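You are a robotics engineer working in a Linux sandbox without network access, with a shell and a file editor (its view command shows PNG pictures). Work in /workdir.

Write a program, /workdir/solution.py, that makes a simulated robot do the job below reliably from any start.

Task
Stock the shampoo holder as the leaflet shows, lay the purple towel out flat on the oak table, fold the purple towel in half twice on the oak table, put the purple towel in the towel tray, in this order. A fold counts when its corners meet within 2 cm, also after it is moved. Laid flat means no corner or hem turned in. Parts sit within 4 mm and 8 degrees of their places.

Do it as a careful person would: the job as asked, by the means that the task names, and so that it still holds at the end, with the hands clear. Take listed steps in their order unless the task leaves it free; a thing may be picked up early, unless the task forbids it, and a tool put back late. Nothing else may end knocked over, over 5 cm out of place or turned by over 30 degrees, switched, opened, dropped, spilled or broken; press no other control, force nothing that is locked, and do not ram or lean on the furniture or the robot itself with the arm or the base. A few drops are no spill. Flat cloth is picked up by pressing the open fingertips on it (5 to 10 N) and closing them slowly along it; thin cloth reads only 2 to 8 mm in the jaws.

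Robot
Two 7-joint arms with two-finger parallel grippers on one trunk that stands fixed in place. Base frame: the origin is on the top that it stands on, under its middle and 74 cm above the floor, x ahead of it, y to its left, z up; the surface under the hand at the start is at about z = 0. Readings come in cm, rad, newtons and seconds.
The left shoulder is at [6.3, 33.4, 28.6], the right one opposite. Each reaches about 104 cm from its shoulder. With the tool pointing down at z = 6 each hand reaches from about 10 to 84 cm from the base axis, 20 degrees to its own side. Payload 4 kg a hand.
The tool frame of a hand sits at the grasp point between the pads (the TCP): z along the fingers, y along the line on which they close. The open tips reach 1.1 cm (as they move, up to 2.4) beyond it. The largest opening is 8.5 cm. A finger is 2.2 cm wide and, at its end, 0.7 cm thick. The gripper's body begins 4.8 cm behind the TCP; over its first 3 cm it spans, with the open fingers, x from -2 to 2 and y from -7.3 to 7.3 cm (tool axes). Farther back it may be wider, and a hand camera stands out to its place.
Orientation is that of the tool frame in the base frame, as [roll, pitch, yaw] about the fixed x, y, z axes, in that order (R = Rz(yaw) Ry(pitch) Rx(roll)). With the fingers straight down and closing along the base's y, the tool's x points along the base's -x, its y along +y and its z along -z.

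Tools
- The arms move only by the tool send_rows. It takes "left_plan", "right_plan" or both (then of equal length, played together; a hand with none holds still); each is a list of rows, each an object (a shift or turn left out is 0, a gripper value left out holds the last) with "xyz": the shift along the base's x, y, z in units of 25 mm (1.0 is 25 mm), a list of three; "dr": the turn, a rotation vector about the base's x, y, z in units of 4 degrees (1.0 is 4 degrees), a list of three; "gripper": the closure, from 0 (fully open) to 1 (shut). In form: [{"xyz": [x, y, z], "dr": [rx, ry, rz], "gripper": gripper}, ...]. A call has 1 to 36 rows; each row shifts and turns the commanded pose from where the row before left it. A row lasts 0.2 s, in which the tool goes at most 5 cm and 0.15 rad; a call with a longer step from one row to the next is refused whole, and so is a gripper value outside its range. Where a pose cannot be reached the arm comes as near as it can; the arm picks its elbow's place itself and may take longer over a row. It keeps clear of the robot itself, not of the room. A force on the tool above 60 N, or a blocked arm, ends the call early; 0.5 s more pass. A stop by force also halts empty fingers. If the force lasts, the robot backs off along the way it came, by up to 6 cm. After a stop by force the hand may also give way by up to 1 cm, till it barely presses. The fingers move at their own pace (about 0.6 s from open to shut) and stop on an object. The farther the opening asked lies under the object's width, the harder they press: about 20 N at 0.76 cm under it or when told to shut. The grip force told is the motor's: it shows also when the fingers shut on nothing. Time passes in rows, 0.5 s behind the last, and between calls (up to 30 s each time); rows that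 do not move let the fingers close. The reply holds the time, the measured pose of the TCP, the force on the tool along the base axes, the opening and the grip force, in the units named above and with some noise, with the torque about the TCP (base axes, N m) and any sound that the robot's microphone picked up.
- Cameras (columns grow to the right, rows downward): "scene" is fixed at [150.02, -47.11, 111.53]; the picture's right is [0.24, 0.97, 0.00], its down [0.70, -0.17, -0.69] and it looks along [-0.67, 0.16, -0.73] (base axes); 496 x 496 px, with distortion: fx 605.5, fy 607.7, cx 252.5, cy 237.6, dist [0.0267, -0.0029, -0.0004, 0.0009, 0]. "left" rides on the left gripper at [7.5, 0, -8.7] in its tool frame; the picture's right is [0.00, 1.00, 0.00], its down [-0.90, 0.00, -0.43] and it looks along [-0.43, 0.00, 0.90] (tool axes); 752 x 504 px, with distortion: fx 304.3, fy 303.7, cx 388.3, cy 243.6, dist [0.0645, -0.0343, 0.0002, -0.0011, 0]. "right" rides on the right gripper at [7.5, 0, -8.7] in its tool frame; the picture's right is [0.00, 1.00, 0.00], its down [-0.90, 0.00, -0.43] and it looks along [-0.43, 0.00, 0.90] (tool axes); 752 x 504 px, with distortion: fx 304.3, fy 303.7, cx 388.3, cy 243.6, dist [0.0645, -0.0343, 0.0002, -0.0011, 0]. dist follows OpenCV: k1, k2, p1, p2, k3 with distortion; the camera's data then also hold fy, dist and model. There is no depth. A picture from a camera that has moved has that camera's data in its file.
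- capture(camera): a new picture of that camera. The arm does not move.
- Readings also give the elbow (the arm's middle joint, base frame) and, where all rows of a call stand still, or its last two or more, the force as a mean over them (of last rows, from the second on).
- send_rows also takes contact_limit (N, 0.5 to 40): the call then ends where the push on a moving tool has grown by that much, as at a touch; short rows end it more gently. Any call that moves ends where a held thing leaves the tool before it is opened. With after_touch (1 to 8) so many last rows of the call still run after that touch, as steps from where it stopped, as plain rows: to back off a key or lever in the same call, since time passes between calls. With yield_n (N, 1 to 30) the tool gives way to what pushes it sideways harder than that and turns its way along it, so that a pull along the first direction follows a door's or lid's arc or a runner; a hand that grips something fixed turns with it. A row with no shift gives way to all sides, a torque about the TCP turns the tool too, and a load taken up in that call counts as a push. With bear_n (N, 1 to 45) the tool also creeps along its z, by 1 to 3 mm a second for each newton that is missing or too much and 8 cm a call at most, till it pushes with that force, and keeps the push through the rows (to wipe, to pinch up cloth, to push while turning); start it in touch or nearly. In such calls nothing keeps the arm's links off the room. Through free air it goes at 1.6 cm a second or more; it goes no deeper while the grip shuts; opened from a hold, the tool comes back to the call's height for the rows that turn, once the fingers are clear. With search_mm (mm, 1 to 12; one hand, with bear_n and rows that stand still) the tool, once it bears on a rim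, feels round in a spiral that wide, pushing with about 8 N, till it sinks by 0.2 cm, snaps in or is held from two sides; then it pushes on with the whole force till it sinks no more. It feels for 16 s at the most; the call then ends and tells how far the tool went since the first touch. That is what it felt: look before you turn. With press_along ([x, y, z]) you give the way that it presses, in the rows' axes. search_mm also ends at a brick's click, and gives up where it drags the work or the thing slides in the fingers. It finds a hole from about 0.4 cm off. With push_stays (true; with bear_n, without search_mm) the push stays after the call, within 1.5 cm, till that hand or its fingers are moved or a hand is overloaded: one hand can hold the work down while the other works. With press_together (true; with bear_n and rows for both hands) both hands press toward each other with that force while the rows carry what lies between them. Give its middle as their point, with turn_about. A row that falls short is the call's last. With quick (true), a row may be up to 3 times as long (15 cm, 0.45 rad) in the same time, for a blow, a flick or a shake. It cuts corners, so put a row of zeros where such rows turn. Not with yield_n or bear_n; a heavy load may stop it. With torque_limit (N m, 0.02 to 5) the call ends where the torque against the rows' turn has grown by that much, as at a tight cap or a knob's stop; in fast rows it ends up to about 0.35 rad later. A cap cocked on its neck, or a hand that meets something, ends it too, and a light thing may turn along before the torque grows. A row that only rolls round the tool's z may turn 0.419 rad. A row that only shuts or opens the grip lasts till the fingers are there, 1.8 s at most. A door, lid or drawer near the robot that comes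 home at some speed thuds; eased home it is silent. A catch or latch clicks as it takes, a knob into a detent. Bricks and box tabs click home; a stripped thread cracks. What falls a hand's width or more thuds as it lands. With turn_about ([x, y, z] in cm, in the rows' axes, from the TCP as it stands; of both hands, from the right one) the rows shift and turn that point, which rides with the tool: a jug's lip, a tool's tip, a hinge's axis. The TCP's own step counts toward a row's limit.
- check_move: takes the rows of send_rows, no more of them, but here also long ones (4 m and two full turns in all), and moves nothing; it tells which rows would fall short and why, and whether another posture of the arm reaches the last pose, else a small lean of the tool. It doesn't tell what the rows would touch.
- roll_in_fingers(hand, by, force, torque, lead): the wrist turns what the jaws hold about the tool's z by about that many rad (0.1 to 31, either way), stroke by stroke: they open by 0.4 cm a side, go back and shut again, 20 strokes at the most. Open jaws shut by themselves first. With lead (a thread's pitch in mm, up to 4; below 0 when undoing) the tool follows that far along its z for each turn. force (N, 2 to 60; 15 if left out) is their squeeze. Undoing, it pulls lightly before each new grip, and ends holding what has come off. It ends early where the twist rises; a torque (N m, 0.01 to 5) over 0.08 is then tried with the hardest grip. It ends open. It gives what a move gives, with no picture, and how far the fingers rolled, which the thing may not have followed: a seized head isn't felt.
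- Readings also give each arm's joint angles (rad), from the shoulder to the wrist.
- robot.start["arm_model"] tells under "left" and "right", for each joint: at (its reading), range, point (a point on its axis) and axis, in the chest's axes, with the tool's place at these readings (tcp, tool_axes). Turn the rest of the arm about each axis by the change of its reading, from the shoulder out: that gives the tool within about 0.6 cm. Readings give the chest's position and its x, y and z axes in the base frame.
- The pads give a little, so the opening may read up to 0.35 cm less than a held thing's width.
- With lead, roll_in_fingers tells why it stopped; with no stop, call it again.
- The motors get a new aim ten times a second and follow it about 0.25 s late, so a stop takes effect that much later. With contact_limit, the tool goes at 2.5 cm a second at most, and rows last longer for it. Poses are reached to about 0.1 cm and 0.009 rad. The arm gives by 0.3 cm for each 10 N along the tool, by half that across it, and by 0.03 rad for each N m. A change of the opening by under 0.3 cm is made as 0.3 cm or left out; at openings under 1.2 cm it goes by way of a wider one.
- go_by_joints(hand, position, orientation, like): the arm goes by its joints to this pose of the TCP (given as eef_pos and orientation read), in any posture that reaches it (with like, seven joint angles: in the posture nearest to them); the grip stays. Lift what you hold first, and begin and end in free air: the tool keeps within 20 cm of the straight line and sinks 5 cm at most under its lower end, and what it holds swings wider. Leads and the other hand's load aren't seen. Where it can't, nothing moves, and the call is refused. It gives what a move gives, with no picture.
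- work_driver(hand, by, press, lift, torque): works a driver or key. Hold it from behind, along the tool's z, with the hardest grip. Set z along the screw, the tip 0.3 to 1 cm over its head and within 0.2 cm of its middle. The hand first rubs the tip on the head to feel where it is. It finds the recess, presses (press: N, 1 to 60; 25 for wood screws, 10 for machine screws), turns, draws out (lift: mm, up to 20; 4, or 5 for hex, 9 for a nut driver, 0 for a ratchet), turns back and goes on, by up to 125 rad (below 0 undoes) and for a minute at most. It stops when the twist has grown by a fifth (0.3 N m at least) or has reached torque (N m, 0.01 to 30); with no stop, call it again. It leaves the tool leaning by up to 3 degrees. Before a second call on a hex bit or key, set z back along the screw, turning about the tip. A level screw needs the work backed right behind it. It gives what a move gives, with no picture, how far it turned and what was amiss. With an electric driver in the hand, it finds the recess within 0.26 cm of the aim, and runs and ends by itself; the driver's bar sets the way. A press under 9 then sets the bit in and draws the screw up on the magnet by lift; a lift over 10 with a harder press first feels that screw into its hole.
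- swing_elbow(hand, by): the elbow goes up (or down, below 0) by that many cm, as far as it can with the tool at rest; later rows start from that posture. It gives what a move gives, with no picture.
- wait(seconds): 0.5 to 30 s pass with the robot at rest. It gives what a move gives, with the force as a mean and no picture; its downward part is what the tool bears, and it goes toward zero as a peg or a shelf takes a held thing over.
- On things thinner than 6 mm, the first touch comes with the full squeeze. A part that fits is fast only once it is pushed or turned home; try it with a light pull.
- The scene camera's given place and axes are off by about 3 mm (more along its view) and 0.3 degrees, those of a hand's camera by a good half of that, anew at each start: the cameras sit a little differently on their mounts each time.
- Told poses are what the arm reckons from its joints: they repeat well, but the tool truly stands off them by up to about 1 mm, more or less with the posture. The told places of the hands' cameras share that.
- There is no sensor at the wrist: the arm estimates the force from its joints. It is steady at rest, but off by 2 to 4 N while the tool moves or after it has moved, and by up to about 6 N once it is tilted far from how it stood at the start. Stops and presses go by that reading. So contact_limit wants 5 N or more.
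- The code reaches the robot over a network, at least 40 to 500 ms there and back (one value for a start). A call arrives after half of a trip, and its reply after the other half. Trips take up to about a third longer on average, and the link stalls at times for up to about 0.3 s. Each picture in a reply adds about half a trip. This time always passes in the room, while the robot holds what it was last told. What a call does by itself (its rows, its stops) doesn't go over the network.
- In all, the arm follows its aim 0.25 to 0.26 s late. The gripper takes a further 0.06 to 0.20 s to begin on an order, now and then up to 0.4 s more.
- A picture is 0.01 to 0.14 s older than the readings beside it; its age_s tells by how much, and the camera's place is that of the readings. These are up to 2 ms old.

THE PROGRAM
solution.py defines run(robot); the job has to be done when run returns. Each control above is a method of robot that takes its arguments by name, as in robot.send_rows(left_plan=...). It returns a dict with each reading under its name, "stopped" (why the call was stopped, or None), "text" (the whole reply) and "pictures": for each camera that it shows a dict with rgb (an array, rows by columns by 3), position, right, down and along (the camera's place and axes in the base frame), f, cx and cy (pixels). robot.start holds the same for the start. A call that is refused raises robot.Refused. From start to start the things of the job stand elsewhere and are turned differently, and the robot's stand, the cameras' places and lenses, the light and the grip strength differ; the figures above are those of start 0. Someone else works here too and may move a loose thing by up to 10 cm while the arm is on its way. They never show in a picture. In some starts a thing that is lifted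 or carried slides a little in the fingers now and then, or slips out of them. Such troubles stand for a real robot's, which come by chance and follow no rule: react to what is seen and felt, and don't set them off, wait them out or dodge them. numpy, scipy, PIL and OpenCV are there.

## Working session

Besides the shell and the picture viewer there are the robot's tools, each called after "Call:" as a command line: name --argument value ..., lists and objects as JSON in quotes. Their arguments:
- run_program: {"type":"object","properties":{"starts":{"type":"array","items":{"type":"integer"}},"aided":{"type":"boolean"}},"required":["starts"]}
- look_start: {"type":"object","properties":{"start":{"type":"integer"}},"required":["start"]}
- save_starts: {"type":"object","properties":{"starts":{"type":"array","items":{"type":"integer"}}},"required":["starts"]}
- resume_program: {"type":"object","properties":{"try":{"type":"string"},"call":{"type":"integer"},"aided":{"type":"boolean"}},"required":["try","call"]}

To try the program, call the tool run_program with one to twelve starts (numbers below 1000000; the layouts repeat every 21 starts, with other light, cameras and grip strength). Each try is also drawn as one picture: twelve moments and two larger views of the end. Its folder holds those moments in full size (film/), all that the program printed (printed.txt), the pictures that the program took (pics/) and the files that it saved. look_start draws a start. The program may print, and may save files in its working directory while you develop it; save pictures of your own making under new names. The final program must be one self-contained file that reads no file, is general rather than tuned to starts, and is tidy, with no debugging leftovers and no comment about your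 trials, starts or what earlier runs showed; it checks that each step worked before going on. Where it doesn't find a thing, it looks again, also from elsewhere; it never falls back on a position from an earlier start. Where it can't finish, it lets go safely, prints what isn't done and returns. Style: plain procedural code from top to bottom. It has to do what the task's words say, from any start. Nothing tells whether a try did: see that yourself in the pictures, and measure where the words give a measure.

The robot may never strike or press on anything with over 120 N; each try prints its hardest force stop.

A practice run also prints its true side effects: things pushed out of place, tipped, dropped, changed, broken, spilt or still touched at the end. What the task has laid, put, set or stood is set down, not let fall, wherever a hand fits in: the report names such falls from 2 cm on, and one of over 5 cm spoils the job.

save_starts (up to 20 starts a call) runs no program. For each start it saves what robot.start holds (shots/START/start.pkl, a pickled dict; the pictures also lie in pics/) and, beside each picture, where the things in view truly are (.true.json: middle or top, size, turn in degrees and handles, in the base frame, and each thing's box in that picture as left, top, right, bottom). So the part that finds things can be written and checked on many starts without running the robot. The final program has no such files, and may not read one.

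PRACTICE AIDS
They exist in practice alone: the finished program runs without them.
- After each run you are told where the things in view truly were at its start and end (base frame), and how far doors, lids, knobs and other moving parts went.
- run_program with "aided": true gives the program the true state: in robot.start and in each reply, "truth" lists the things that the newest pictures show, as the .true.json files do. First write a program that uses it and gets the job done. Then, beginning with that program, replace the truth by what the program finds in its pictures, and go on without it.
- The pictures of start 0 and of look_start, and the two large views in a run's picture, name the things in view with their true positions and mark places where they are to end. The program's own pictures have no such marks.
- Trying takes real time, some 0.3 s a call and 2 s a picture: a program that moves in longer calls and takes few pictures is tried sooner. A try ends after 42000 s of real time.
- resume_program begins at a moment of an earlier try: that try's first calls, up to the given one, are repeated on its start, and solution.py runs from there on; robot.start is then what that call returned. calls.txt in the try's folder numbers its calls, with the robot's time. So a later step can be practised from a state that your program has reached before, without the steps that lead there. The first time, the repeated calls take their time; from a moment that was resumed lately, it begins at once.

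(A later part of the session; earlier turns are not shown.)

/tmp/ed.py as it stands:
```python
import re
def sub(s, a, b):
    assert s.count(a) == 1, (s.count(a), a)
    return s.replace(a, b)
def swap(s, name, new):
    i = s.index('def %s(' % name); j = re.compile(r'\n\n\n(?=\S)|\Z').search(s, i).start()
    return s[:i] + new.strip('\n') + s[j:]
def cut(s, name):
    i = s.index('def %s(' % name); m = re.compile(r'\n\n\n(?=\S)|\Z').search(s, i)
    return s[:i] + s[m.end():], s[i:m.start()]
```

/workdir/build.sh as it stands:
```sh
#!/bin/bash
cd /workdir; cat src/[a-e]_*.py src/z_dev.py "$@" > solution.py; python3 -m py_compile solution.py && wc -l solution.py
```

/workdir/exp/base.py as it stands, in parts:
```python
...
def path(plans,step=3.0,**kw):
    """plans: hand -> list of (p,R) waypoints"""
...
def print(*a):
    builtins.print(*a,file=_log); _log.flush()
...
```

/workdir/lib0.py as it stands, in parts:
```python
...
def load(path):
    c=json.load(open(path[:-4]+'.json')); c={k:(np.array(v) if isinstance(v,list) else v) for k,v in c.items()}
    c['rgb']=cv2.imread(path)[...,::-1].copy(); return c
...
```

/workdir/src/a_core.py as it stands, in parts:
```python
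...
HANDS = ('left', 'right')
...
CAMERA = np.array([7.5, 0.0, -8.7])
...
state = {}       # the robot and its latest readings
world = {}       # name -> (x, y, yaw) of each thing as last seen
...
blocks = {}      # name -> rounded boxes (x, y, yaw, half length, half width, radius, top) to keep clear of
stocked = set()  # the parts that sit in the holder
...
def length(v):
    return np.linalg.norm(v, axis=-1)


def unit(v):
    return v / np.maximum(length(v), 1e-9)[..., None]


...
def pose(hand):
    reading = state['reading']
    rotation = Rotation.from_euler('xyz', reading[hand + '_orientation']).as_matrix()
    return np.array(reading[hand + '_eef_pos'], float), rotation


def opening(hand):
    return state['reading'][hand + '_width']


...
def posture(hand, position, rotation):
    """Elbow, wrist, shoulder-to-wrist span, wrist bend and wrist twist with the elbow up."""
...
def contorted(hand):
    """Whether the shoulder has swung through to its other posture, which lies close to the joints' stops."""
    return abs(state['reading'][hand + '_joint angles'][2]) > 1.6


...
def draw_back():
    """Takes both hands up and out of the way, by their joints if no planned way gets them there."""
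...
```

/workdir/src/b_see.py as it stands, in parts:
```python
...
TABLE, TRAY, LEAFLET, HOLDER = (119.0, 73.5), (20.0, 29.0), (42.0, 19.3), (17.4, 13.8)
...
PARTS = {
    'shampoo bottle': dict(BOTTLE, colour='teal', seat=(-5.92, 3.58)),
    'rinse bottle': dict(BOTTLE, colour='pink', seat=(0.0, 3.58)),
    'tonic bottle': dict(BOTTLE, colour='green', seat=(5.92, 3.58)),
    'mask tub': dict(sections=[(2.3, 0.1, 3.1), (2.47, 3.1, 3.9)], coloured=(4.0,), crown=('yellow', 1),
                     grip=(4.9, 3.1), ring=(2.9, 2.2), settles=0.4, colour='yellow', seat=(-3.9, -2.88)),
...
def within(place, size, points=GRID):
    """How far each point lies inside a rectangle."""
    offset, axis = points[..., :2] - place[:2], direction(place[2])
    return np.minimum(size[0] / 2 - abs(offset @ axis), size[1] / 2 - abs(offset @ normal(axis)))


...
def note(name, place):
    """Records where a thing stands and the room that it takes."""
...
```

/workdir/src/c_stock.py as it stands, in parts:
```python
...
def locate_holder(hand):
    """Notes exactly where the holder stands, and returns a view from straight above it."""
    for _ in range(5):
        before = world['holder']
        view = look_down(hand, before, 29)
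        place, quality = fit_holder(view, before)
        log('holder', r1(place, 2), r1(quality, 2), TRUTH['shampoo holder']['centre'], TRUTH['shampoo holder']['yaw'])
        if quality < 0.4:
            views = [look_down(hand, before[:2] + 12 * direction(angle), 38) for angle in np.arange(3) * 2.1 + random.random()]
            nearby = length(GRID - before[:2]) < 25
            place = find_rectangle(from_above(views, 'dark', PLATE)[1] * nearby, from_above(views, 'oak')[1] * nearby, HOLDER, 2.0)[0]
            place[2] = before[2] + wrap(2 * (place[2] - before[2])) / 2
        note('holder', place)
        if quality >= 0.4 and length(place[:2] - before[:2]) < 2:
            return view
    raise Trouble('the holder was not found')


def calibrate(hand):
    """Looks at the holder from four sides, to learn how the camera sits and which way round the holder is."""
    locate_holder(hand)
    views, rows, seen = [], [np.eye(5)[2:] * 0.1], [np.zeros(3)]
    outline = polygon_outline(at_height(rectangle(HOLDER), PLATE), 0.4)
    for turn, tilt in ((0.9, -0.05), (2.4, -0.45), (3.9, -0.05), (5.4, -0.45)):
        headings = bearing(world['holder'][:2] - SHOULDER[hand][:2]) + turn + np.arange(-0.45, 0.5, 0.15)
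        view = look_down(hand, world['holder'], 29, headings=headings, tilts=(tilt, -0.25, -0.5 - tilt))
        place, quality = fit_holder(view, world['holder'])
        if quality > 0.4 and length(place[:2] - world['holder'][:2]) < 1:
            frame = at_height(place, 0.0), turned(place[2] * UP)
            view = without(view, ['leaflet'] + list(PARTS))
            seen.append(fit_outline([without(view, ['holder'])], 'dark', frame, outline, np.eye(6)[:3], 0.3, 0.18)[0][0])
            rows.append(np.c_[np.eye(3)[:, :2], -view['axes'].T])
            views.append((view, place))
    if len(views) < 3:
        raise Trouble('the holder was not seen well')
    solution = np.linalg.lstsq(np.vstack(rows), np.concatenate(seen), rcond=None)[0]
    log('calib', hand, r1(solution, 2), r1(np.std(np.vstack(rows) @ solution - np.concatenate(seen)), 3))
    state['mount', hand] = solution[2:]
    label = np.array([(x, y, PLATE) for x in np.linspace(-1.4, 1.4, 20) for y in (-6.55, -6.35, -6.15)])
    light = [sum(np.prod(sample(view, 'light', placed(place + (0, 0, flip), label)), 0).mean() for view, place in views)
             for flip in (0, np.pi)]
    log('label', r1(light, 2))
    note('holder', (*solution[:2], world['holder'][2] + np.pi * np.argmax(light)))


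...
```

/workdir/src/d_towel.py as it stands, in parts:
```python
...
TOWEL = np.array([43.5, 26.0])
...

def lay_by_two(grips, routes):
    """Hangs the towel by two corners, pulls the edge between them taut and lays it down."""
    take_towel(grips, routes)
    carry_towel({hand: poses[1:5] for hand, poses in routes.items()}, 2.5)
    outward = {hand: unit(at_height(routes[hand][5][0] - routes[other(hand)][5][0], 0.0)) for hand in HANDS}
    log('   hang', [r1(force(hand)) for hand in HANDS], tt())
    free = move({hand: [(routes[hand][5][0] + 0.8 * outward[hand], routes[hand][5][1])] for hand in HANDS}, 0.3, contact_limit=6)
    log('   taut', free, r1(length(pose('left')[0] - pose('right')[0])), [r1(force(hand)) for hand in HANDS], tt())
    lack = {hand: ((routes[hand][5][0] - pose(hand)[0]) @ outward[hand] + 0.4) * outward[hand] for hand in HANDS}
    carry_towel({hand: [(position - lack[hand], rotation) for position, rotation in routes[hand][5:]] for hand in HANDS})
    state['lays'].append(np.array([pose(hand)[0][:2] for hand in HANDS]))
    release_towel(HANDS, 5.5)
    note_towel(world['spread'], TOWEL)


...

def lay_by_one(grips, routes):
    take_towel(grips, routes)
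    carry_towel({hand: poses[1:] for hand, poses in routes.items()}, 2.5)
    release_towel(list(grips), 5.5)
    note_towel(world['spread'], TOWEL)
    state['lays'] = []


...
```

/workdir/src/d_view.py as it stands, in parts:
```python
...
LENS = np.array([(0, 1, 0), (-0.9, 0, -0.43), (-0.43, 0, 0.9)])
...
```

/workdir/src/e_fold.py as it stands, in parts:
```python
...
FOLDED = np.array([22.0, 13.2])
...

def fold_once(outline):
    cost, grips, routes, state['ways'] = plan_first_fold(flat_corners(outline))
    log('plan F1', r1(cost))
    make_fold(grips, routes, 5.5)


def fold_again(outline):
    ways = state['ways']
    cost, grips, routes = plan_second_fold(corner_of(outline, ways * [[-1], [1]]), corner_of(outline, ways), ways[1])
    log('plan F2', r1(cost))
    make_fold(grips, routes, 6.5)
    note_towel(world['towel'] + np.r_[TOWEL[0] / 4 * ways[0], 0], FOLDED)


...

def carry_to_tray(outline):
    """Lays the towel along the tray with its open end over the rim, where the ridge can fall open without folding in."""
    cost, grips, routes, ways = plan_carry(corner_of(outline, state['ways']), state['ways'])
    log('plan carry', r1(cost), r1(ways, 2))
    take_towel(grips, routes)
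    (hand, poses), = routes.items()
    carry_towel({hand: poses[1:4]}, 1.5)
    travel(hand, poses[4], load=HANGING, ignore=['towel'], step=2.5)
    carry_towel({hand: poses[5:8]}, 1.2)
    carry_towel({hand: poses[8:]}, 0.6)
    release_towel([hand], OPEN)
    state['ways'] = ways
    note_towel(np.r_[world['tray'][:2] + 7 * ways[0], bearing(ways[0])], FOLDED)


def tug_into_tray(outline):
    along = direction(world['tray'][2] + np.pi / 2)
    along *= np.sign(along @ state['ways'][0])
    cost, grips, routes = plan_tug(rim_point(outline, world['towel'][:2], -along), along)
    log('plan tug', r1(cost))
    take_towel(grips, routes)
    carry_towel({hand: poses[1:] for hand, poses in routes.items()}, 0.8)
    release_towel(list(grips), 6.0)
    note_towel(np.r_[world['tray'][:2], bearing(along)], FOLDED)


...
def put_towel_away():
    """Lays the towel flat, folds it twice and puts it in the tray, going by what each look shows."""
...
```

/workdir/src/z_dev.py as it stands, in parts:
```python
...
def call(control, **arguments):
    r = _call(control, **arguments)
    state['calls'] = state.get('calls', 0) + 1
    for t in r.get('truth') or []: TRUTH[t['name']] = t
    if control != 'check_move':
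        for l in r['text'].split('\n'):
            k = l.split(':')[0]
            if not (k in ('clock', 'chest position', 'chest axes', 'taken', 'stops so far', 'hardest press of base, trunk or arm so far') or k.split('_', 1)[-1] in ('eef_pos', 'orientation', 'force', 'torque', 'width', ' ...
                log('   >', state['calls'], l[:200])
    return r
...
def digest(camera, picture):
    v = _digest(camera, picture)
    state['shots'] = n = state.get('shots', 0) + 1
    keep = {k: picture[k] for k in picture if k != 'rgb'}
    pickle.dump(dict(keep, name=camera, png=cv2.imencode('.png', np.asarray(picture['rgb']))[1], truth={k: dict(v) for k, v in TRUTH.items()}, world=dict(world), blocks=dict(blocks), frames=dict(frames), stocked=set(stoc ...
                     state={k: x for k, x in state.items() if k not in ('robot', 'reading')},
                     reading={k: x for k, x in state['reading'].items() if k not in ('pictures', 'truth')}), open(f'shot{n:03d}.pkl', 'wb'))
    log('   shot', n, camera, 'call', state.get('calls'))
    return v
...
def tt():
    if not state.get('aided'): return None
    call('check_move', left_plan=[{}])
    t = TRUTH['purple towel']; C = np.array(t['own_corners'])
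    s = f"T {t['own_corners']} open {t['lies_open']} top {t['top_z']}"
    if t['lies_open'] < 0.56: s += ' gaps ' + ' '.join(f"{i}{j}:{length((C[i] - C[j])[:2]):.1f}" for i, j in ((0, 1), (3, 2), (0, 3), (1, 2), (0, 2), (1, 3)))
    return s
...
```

```bash
cd /workdir && cat > /tmp/e2.py <<'EOF'
import sys; sys.path.insert(0,'/tmp')
from ed import *
p='/workdir/src/c_stock.py'; s=open(p).read()
s=sub(s,'''    for _ in range(5):
        before = world['holder']''','''    for least in (0.58, 0.3, 0.3, 0.3, 0.3):
        before = world['holder']''')
s=sub(s,"        if quality < 0.4:\n            views","        if quality < least:\n            views")
s=sub(s,"if quality >= 0.4 and length","if quality >= least and length")
s=sub(s,"if quality > 0.4 and length(place[:2] - world['holder'][:2]) < 1:","if quality > 0.3 and length(place[:2] - world['holder'][:2]) < 1:")
open(p,'w').write(s)
EOF
python3 /tmp/e2.py; python3 - <<'EOF'
import pickle
W=pickle.load(open('/workdir/worlds.pkl','rb')); print(type(W), list(W.keys()) if isinstance(W,dict) else len(W)); k=list(W.keys())[0]; print(W[k] if not isinstance(W[k],dict) else W[k].keys())
d=pickle.load(open('/workdir/runs/054_start13/shot001.pkl','rb')); print({k:(v if k not in('png','truth','world','blocks','frames','state') else '...') for k,v in d.items()})
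EOF
cat t_pl.py
```

```text
<class 'dict'> [11, 12, 13, 14, 15, 16, 17, 18, 19, 20, 0, 1, 2, 3, 4, 5, 6, 7, 8, 9, 10]
dict_keys(['n', 'run', 'world', 'blocks', 'reading'])
exec(open('dev.py').read())
W=pickle.load(open('worlds.pkl','rb'))
ks=[int(a) for a in sys.argv[1:]] or sorted(W)
for k in ks:
    world.clear(); world.update(W[k]['world']); blocks.clear(); blocks.update(W[k]['blocks']); state['reading']=W[k]['reading']
    stocked.update(PARTS); note('holder', world['holder'])
    t0=time.time(); choose_spread(); t1=time.time()
    note_towel(world['spread'],TOWEL)
    corners=placed(world['spread'],rectangle(TOWEL))
    plan=plan_first_fold(corners); t2=time.time()
    ways=plan[3]; c=world['spread'][:2]
    goal=c+np.array([21.75,13])@ways; corner=c+np.array([-21.75,13])@ways
    p2=plan_second_fold(corner,goal,ways[1]); t3=time.time()
    p3=plan_carry(goal,ways); t4=time.time()
    p4=plan_tug(world['tray'][:2]+(-5.5,0.5)@p3[3],p3[3][0])
    print(k,'F1',r1(plan[0]),'F2',r1(p2[0]),list(p2[1] or []),'carry',r1(p3[0]),list(p3[1] or []),'tug',r1(p4[0]),list(p4[1] or []),'t',r1(np.diff([t0,t1,t2,t3,t4])),flush=True)Traceback (most recent call last):
  File "<stdin>", line 3, in <module>
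FileNotFoundError: [Errno 2] No such file or directory: '/workdir/runs/054_start13/shot001.pkl'
```

```bash
cd /workdir && ls runs/054_start13 | head -20; cat > mock.py <<'EOF'
# offline smoke test of the towel pipeline with a kinematic mock robot
import sys,glob,pickle,os,time,traceback
os.makedirs('/tmp/mock',exist_ok=True)
src=''.join(open('/workdir/src/'+f).read() for f in sorted(os.listdir('/workdir/src')) if f.endswith('.py'))
W=pickle.load(open('/workdir/worlds.pkl','rb'))
S=pickle.load(open(sorted(glob.glob('/workdir/runs/054_start13/shot*.pkl'))[0],'rb'))
os.chdir('/tmp/mock'); os.system('rm -f *'); exec(src)
def log(*a): builtins.print(f"[{R.r['clock']:.0f}]",*a)
class Mock:
    class Refused(Exception): pass
    def __init__(s,reading): s.r={k:v for k,v in reading.items() if k not in('pictures','truth')}; s.r['stopped']=None; s.r['text']=''; s.towel=None; s.thick=0.5
    def reply(s):
        for h in HANDS:
            P=np.array(s.r[h+'_eef_pos']); Rm=Rotation.from_euler('xyz',s.r[h+'_orientation']).as_matrix(); s.r[h+'_elbow']=posture(h,P,Rm)[0].tolist(); s.r[h+'_joint angles']=[0]*7
        return dict(s.r)
    def send_rows(s,**k):
        for h in HANDS:
            for row in k.get(h+'_plan',[]):
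                assert length(np.array(row.get('xyz',[0,0,0])))<=2.0001 and length(np.array(row.get('dr',[0,0,0])))*np.radians(4)<=0.1501,row
                s.r[h+'_eef_pos']=(np.array(s.r[h+'_eef_pos'])+2.5*np.array(row.get('xyz',[0,0,0]))).tolist()
                s.r[h+'_orientation']=(Rotation.from_rotvec(np.array(row.get('dr',[0,0,0]))*4,degrees=True)*Rotation.from_euler('xyz',s.r[h+'_orientation'])).as_euler('xyz').tolist()
                if 'gripper' in row: s.r[h+'_width']=max(8.5*(1-row['gripper']),1.8)
        s.r['clock']+=0.7+0.2*max(len(k.get(h+'_plan',[])) for h in HANDS)
        return s.reply()
    def check_move(s,**k): return {}
    def swing_elbow(s,**k): return s.reply()
    def go_by_joints(s,hand,position,orientation,like): s.r[hand+'_eef_pos']=position; s.r[hand+'_orientation']=orientation; return s.reply()
    def capture(s,camera):
        pic={k:S[k] for k in ('f','fy','cx','cy','dist')}
        P,Rm=pose(camera if camera in HANDS else 'left'); A=LENS@Rm.T; A=unit(A)
        pic.update(position=P+Rm@CAMERA,right=A[0],down=A[1],along=A[2]); v=dict(pic,axes=A)
        u,w=np.meshgrid(np.arange(752),np.arange(504)); xy=cv2.undistortPoints(np.stack([u,w],-1).reshape(-1,1,2).astype(float),np.array([[pic['f'],0,pic['cx']],[0,pic['fy'],pic['cy']],[0,0,1]]),np.array(pic['dist'],float)).reshape(504,752,2)
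        rays=np.concatenate([xy,np.ones((504,752,1))],-1)@A; hit=lambda z: pic['position']+rays*((z-pic['position'][2])/np.minimum(rays[...,2:],-1e-3))
        im=np.zeros((504,752,3),np.uint8); im[:]=(190,150,100)
        im[within(world['tray'],TRAY,hit(2.2))>0]=(200,200,200)
        if min(opening(h) for h in HANDS)>2: im[within(s.towel[0],s.towel[1],hit(s.thick))>0]=(110,70,150)
        pic['rgb']=im; s.r['clock']+=0.3
        return {'pictures':{camera:pic},'text':''}
for k in map(int,sys.argv[1:]):
    state.clear(); world.clear(); world.update(W[k]['world']); blocks.clear(); blocks.update(W[k]['blocks']); R=Mock(W[k]['reading']); state.update(robot=R,reading=R.reply(),setbacks=0)
    stocked.update(PARTS); note('holder',world['holder']); R.towel=(world['towel'].copy(),(20,15))
    def wrapf(name,after):
        f=globals().setdefault('_o'+name,globals()[name])
        def g(*a): r=f(*a); after(); return r
        globals()[name]=g
    def st(place,size,t): R.towel=(np.array(place),size); R.thick=t
    wrapf('lay_by_one',lambda: st(world['spread'],(40,17),0.4)); wrapf('lay_by_two',lambda: st(world['spread'],TOWEL,0.4))
    wrapf('fold_once',lambda: st(world['spread']+np.r_[6.5*state['ways'][1],0],(43.5,13),0.9))
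    wrapf('fold_again',lambda: st(world['towel'],FOLDED,1.4)); wrapf('carry_to_tray',lambda: st(world['towel'],FOLDED,1.9)); wrapf('tug_into_tray',lambda: st(world['towel'],FOLDED,1.9))
    gaps=[1.0,1.9,1.2]; _f=globals().setdefault('_ofit',fit_slabs)
    def fit_slabs(p):
        g=np.zeros((6,9)); 
        if len(gaps)==3 and os.environ.get('FIT'): _f(p)
        g[3,0]=gaps.pop(0)/1.2; return 0,g
    t0=time.time()
    try: put_towel_away(); draw_back(); log('OK',k,time.time()-t0)
    except Exception: log(traceback.format_exc())
EOF
time FIT=1 python3 mock.py 13 2>&1 | cut -c1-220 | grep -v '   shot' | head -90
```

```text
calls.txt
f01_s_free.png
f02_l_seen.png
f03_l_tugged.png
f04_s_pats.png
film
film.png
log.txt
pics
printed.txt
shot030.pkl
shot031.pkl
shot032.pkl
shot033.pkl
shot034.pkl
solution.py
[537] spread [0.16, 30.93, 40.7, 1.59]
[538]    > 1 
[538] towel [68.16, 45.5, 0.01] [20.07, 14.99] area 0.262 1 None
[538] sizes [[19.95, 19.9], [14.85, 14.85]] 0.986 tray 2.5
[538] STAGE 0
[538] tips [(0.94, [78.2, 38.2]), (0.98, [78.1, 53.0]), (0.97, [58.1, 52.8]), (0.98, [58.3, 38.0])]
[538] pairs [] inf
[538] drag -37.1
[540]    > 3 
[540] pinch left [58.3, 39.8] [1.0, 0.0] tilt -0.0 shift -0.05 1.0
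[541]    > 5 
[544]    > 6 
[547]    > 7 
[547]    shut True -0.1 1.8 [0.7, 0.1, -0.2]
[555]    > 8 
[562]    > 9 
[562]    laid [1.8] None
[564]    > 10 
[566]    > 11 
[566] towel [30.94, 40.69, 1.59] [39.95, 16.97] area 0.593 1 None
[566] sizes [[39.76, 39.77], [16.8, 16.8]] 0.989 tray -31.37
[566] STAGE 0
[566] tips [(0.98, [39.6, 20.9]), (0.91, [39.0, 60.8]), (0.98, [22.2, 60.5]), (0.96, [22.8, 20.7])]
[566] pairs [(1.37, [22.2, 60.5], [22.8, 20.7]), (1.3, [39.6, 20.9], [39.0, 60.8]), (1.11, [39.6, 20.9], [22.2, 60.5]), (1.02, [39.0, 60.8], [22.8, 20.7])] -31.4
[570]    > 13 
[570] pinch left [22.2, 58.7] [1.0, -0.0] tilt -0.2 shift -0.15 1.0
[571]    > 15 
[573]    > 16 
[576]    > 17 
[576]    shut True -0.1 1.8 [0.7, 0.1, -0.2]
[580]    > 18 
[583]    > 19 
[584]    > 20 
[585] pinch right [22.8, 22.5] [1.0, 0.0] tilt -0.0 shift 1.95 1.0
[585] TROUBLE the towel is not where it was
[585]    laid [1.8] None
[587]    > 22 
[589]    > 23 
[593]    > 24 
[596]    > 25 
[597]    > 26 
[599]    > 27 
[599] towel [30.94, 40.7, 1.59] [39.95, 16.98] area 0.593 1 None
[599] sizes [[39.85, 39.9], [16.8, 16.8]] 0.989 tray -31.37
[599] STAGE 0
[599] tips [(0.95, [39.6, 20.9]), (0.98, [39.0, 60.7]), (0.96, [22.2, 60.4]), (0.98, [22.8, 20.7])]
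[599] pairs [(1.36, [22.2, 60.4], [22.8, 20.7]), (1.35, [39.6, 20.9], [39.0, 60.7]), (1.1, [39.0, 60.7], [22.8, 20.7]), (1.07, [39.6, 20.9], [22.2, 60.4])] -31.2
[602]    > 29 
[602] pinch left [39.0, 58.9] [-1.0, -0.0] tilt -0.0 shift -0.1 1.0
[603]    > 31 
[605]    > 32 
[609]    > 33 
[609]    shut True -0.1 1.8 [0.7, 0.1, -0.2]
[612]    > 34 
[614]    > 35 
[615] pinch right [39.6, 22.7] [-1.0, 0.0] tilt -0.0 shift 1.95 1.0
[615] TROUBLE the towel is not where it was
[615]    laid [1.8] None
[617]    > 37 
[619]    > 38 
[623]    > 39 
[625]    > 40 
[626]    > 41 
[629]    > 43 
[629] towel [30.94, 40.69, 1.59] [39.95, 16.99] area 0.593 2 None
[629] sizes [[39.81, 39.89], [16.85, 16.94]] 0.989 tray -31.41
[629] STAGE 0
[629] tips [(0.91, [39.7, 20.9]), (0.95, [38.9, 60.8]), (0.95, [22.2, 60.5]), (0.94, [22.8, 20.7])]
[629] pairs [(1.08, [39.7, 20.9], [38.9, 60.8]), (1.08, [39.7, 20.9], [22.2, 60.5]), (1.01, [22.2, 60.5], [22.8, 20.7]), (0.91, [38.9, 60.8], [22.8, 20.7])] -24.7
[633]    > 45 
[634]    > 46 
[635] pinch left [39.0, 59.0] [-1.0, -0.06] tilt -0.0 shift -0.1 1.0
[635]    > 48 
[638]    > 49 
[641]    > 50 
[641]    shut True -0.1 1.8 [0.7, 0.1, -0.2]
[644]    > 51 
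[647]    > 52 
[647] pinch right [39.7, 22.7] [-1.0, -0.04] tilt -0.0 shift 1.95 1.0
[647] TROUBLE the towel is not where it was
[647]    laid [1.8] None
[649]    > 54 
[652]    > 55 
[655]    > 56 
[657]    > 57 
[659]    > 58 
[661]    > 60 
[662] towel [30.93, 40.7, 1.59] [39.94, 16.97] area 0.593 2 None
[662] sizes [[39.81, 39.88], [16.81, 16.81]] 0.989 tray -31.39
[662] STAGE 0
real	1m58.724s
user	1m43.075s
sys	0m15.424s
```

```bash
cd /workdir && sed -i "s/if min(opening(h) for h in HANDS)>2: im/if not any(opening(h)<2 and pose(h)[0][2]>4 for h in HANDS): im/; s/^    def g(\*a)/    def g(*a)/" mock.py && sed -i "s/^for k in map/V['rounds']=12\nfor k in map/" mock.py; time FIT=1 python3 mock.py 13 7 2>&1 | cut -c1-220 | grep -v -e '   shot' -e '   > ' | head -190
```

```text
[537] spread [0.16, 30.93, 40.7, 1.59]
[538] towel [68.16, 45.5, 0.01] [20.07, 14.99] area 0.262 1 None
[538] sizes [[19.95, 19.9], [14.85, 14.85]] 0.986 tray 2.5
[538] STAGE 0
[538] tips [(0.94, [78.2, 38.2]), (0.98, [78.1, 53.0]), (0.97, [58.1, 52.8]), (0.98, [58.3, 38.0])]
[538] pairs [] inf
[538] drag -37.1
[540] pinch left [58.3, 39.8] [1.0, 0.0] tilt -0.0 shift -0.05 1.0
[547]    shut True -0.1 1.8 [0.7, 0.1, -0.2]
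[562]    laid [1.8] None
[566] towel [30.94, 40.69, 1.59] [39.95, 16.97] area 0.593 1 None
[566] sizes [[39.76, 39.77], [16.8, 16.8]] 0.989 tray -31.37
[566] STAGE 0
[566] tips [(0.98, [39.6, 20.9]), (0.91, [39.0, 60.8]), (0.98, [22.2, 60.5]), (0.96, [22.8, 20.7])]
[566] pairs [(1.37, [22.2, 60.5], [22.8, 20.7]), (1.3, [39.6, 20.9], [39.0, 60.8]), (1.11, [39.6, 20.9], [22.2, 60.5]), (1.02, [39.0, 60.8], [22.8, 20.7])] -31.4
[570] pinch left [22.2, 58.7] [1.0, -0.0] tilt -0.2 shift -0.15 1.0
[576]    shut True -0.1 1.8 [0.7, 0.1, -0.2]
[585] pinch right [22.8, 22.5] [1.0, 0.0] tilt -0.0 shift -0.1 1.0
[591]    shut True -0.1 1.8 [-0.7, 1.1, 0.7]
[595]    hang [[0.7, 0.1, -0.2], [-0.7, 1.1, 0.7]] None
[598]    taut True 41.5 [[0.7, 0.1, -0.2], [-0.7, 1.1, 0.7]] None
[603]    laid [1.8, 1.8] None
[615] towel [30.94, 40.73, 1.59] [43.49, 25.98] area 0.99 1 None
[615] sizes [[43.44, 43.35], [25.81, 25.81]] 0.991 tray -35.92
[615] flat? [[43.36, 25.88], [43.33, 25.92]] -0.15 [0.96, 0.95, 0.93, 0.91]
[615] STAGE 1
[615] flat? [[43.36, 25.88], [43.33, 25.92]] -0.15 [0.96, 0.95, 0.93, 0.91]
[615] plan F1 5.7
[619] pinch left [17.7, 60.3] [1.0, 0.02] tilt -0.2 shift -0.1 1.0
[625]    shut True -0.1 1.8 [0.7, 0.1, -0.2]
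[633] pinch right [18.3, 20.6] [1.0, 0.02] tilt -0.0 shift -0.05 1.0
[640]    shut True -0.1 1.8 [-0.7, 1.1, 0.7]
[641]    left behind 0.0 1.0 1.8 None
[642]    left behind 0.0 1.0 1.8 None
[645]    laid [1.8, 1.8] None
[656] towel [37.43, 40.82, 1.59] [43.44, 12.99] area 0.491 1 None
[656] sizes [[43.21, 43.23], [12.78, 12.9]] 0.985 tray -22.92
[656] STAGE 2
[656] plan F2 9.8
[659] pinch left [38.6, 19.2] [-0.02, 1.0] tilt -0.0 shift -0.15 1.0
[666]    shut True -0.2 1.8 [0.7, 0.1, -0.2]
[669]    left behind 0.0 1.0 1.8 None
[674]    laid [1.8] None
[678] towel [37.24, 51.68, 1.59] [21.96, 13.17] area 0.252 1 None
[678] sizes [[21.77, 21.79], [12.99, 13.09]] 0.983 tray -23.05
[678] STAGE 3
[680]    view None
[682]    view None
[684]    view None
[686]    view None
[688]    view None
[688] CORNERS table 
      EST 1.00 u   0.0   0.0   0.0   1.0 v   0.0   0.0   0.0   0.0 score 0 shots [15, 16, 17, 18, 19]
[691] tray [68.16, 45.5, 1.58] [68.15, 45.5, 1.58] 1.0 [None]
[691] plan carry 7.7 [[-1.0, -0.01], [-0.01, 1.0]]
[694] pinch left [40.4, 62.7] [0.02, -1.0] tilt -0.0 shift -0.05 1.0
[703]    shut True 1.1 1.8 [0.7, 0.1, -0.2]
[717]    laid [1.8] None
[721] towel [61.15, 45.46, 0.0] [21.92, 13.18] area 0.253 1 None
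[721] sizes [[21.88, 21.9], [13.05, 13.05]] 0.99 tray -3.48
[721] STAGE 4
[721] plan tug 9.2
[724] pinch left [72.1, 45.5] [-1.0, -0.01] tilt 0.2 shift -0.1 0.62
[731]    shut True -0.15 1.8 [0.7, 0.1, -0.2]
[735]    laid [1.8] None
[739] towel [68.14, 45.51, 0.0] [21.93, 13.18] area 0.253 1 None
[739] sizes [[21.88, 21.9], [13.05, 13.05]] 0.99 tray 3.41
[739] STAGE 4
[741]    view None
[743]    view None
[746]    view None
[748]    view None
[751]    view None
[752] CORNERS tray 
      EST 1.90 u   0.0   0.0   0.0   1.9 v   0.0   0.0   0.0   0.0 score 0 shots [25, 26, 27, 28, 29]
[752] STROKE [-0.6, 0.0] [1.9, 1.81]
[754] OK 13 30.841264486312866
Traceback (most recent call last):
  File "/workdir/mock.py", line 42, in <module>
    stocked.update(PARTS); note('holder',world['holder']); R.towel=(world['towel'].copy(),(20,15))
                                                                    ~~~~~^^^^^^^^^
KeyError: 'towel'
real	0m31.377s
user	0m29.332s
sys	0m2.153s
```

```bash
cd /workdir && cat > exp/r1.py <<'EOF'
LIMIT = 1350
class Timeout(BaseException): pass
_obs = observe_towel
def observe_towel(*a):
    if state['reading']['clock'] > LIMIT and state.get('stage_hint', 0) == 0 and (not a or a[0] < 0.5) or state['reading']['clock'] > LIMIT + 90: raise Timeout()
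    return _obs(*a)
_run1 = run
def run(robot):
    try:
        _run1(robot)
        while state['reading']['clock'] < LIMIT - 120:
            log('AGAIN'); put_towel_away(); log('END', tt())
    except Timeout: log('TIMEOUT')
    except Exception: log(traceback.format_exc())
EOF
./build.sh exp/r1.py; cp -r src /tmp/src_055
```

```text
2136 solution.py
```

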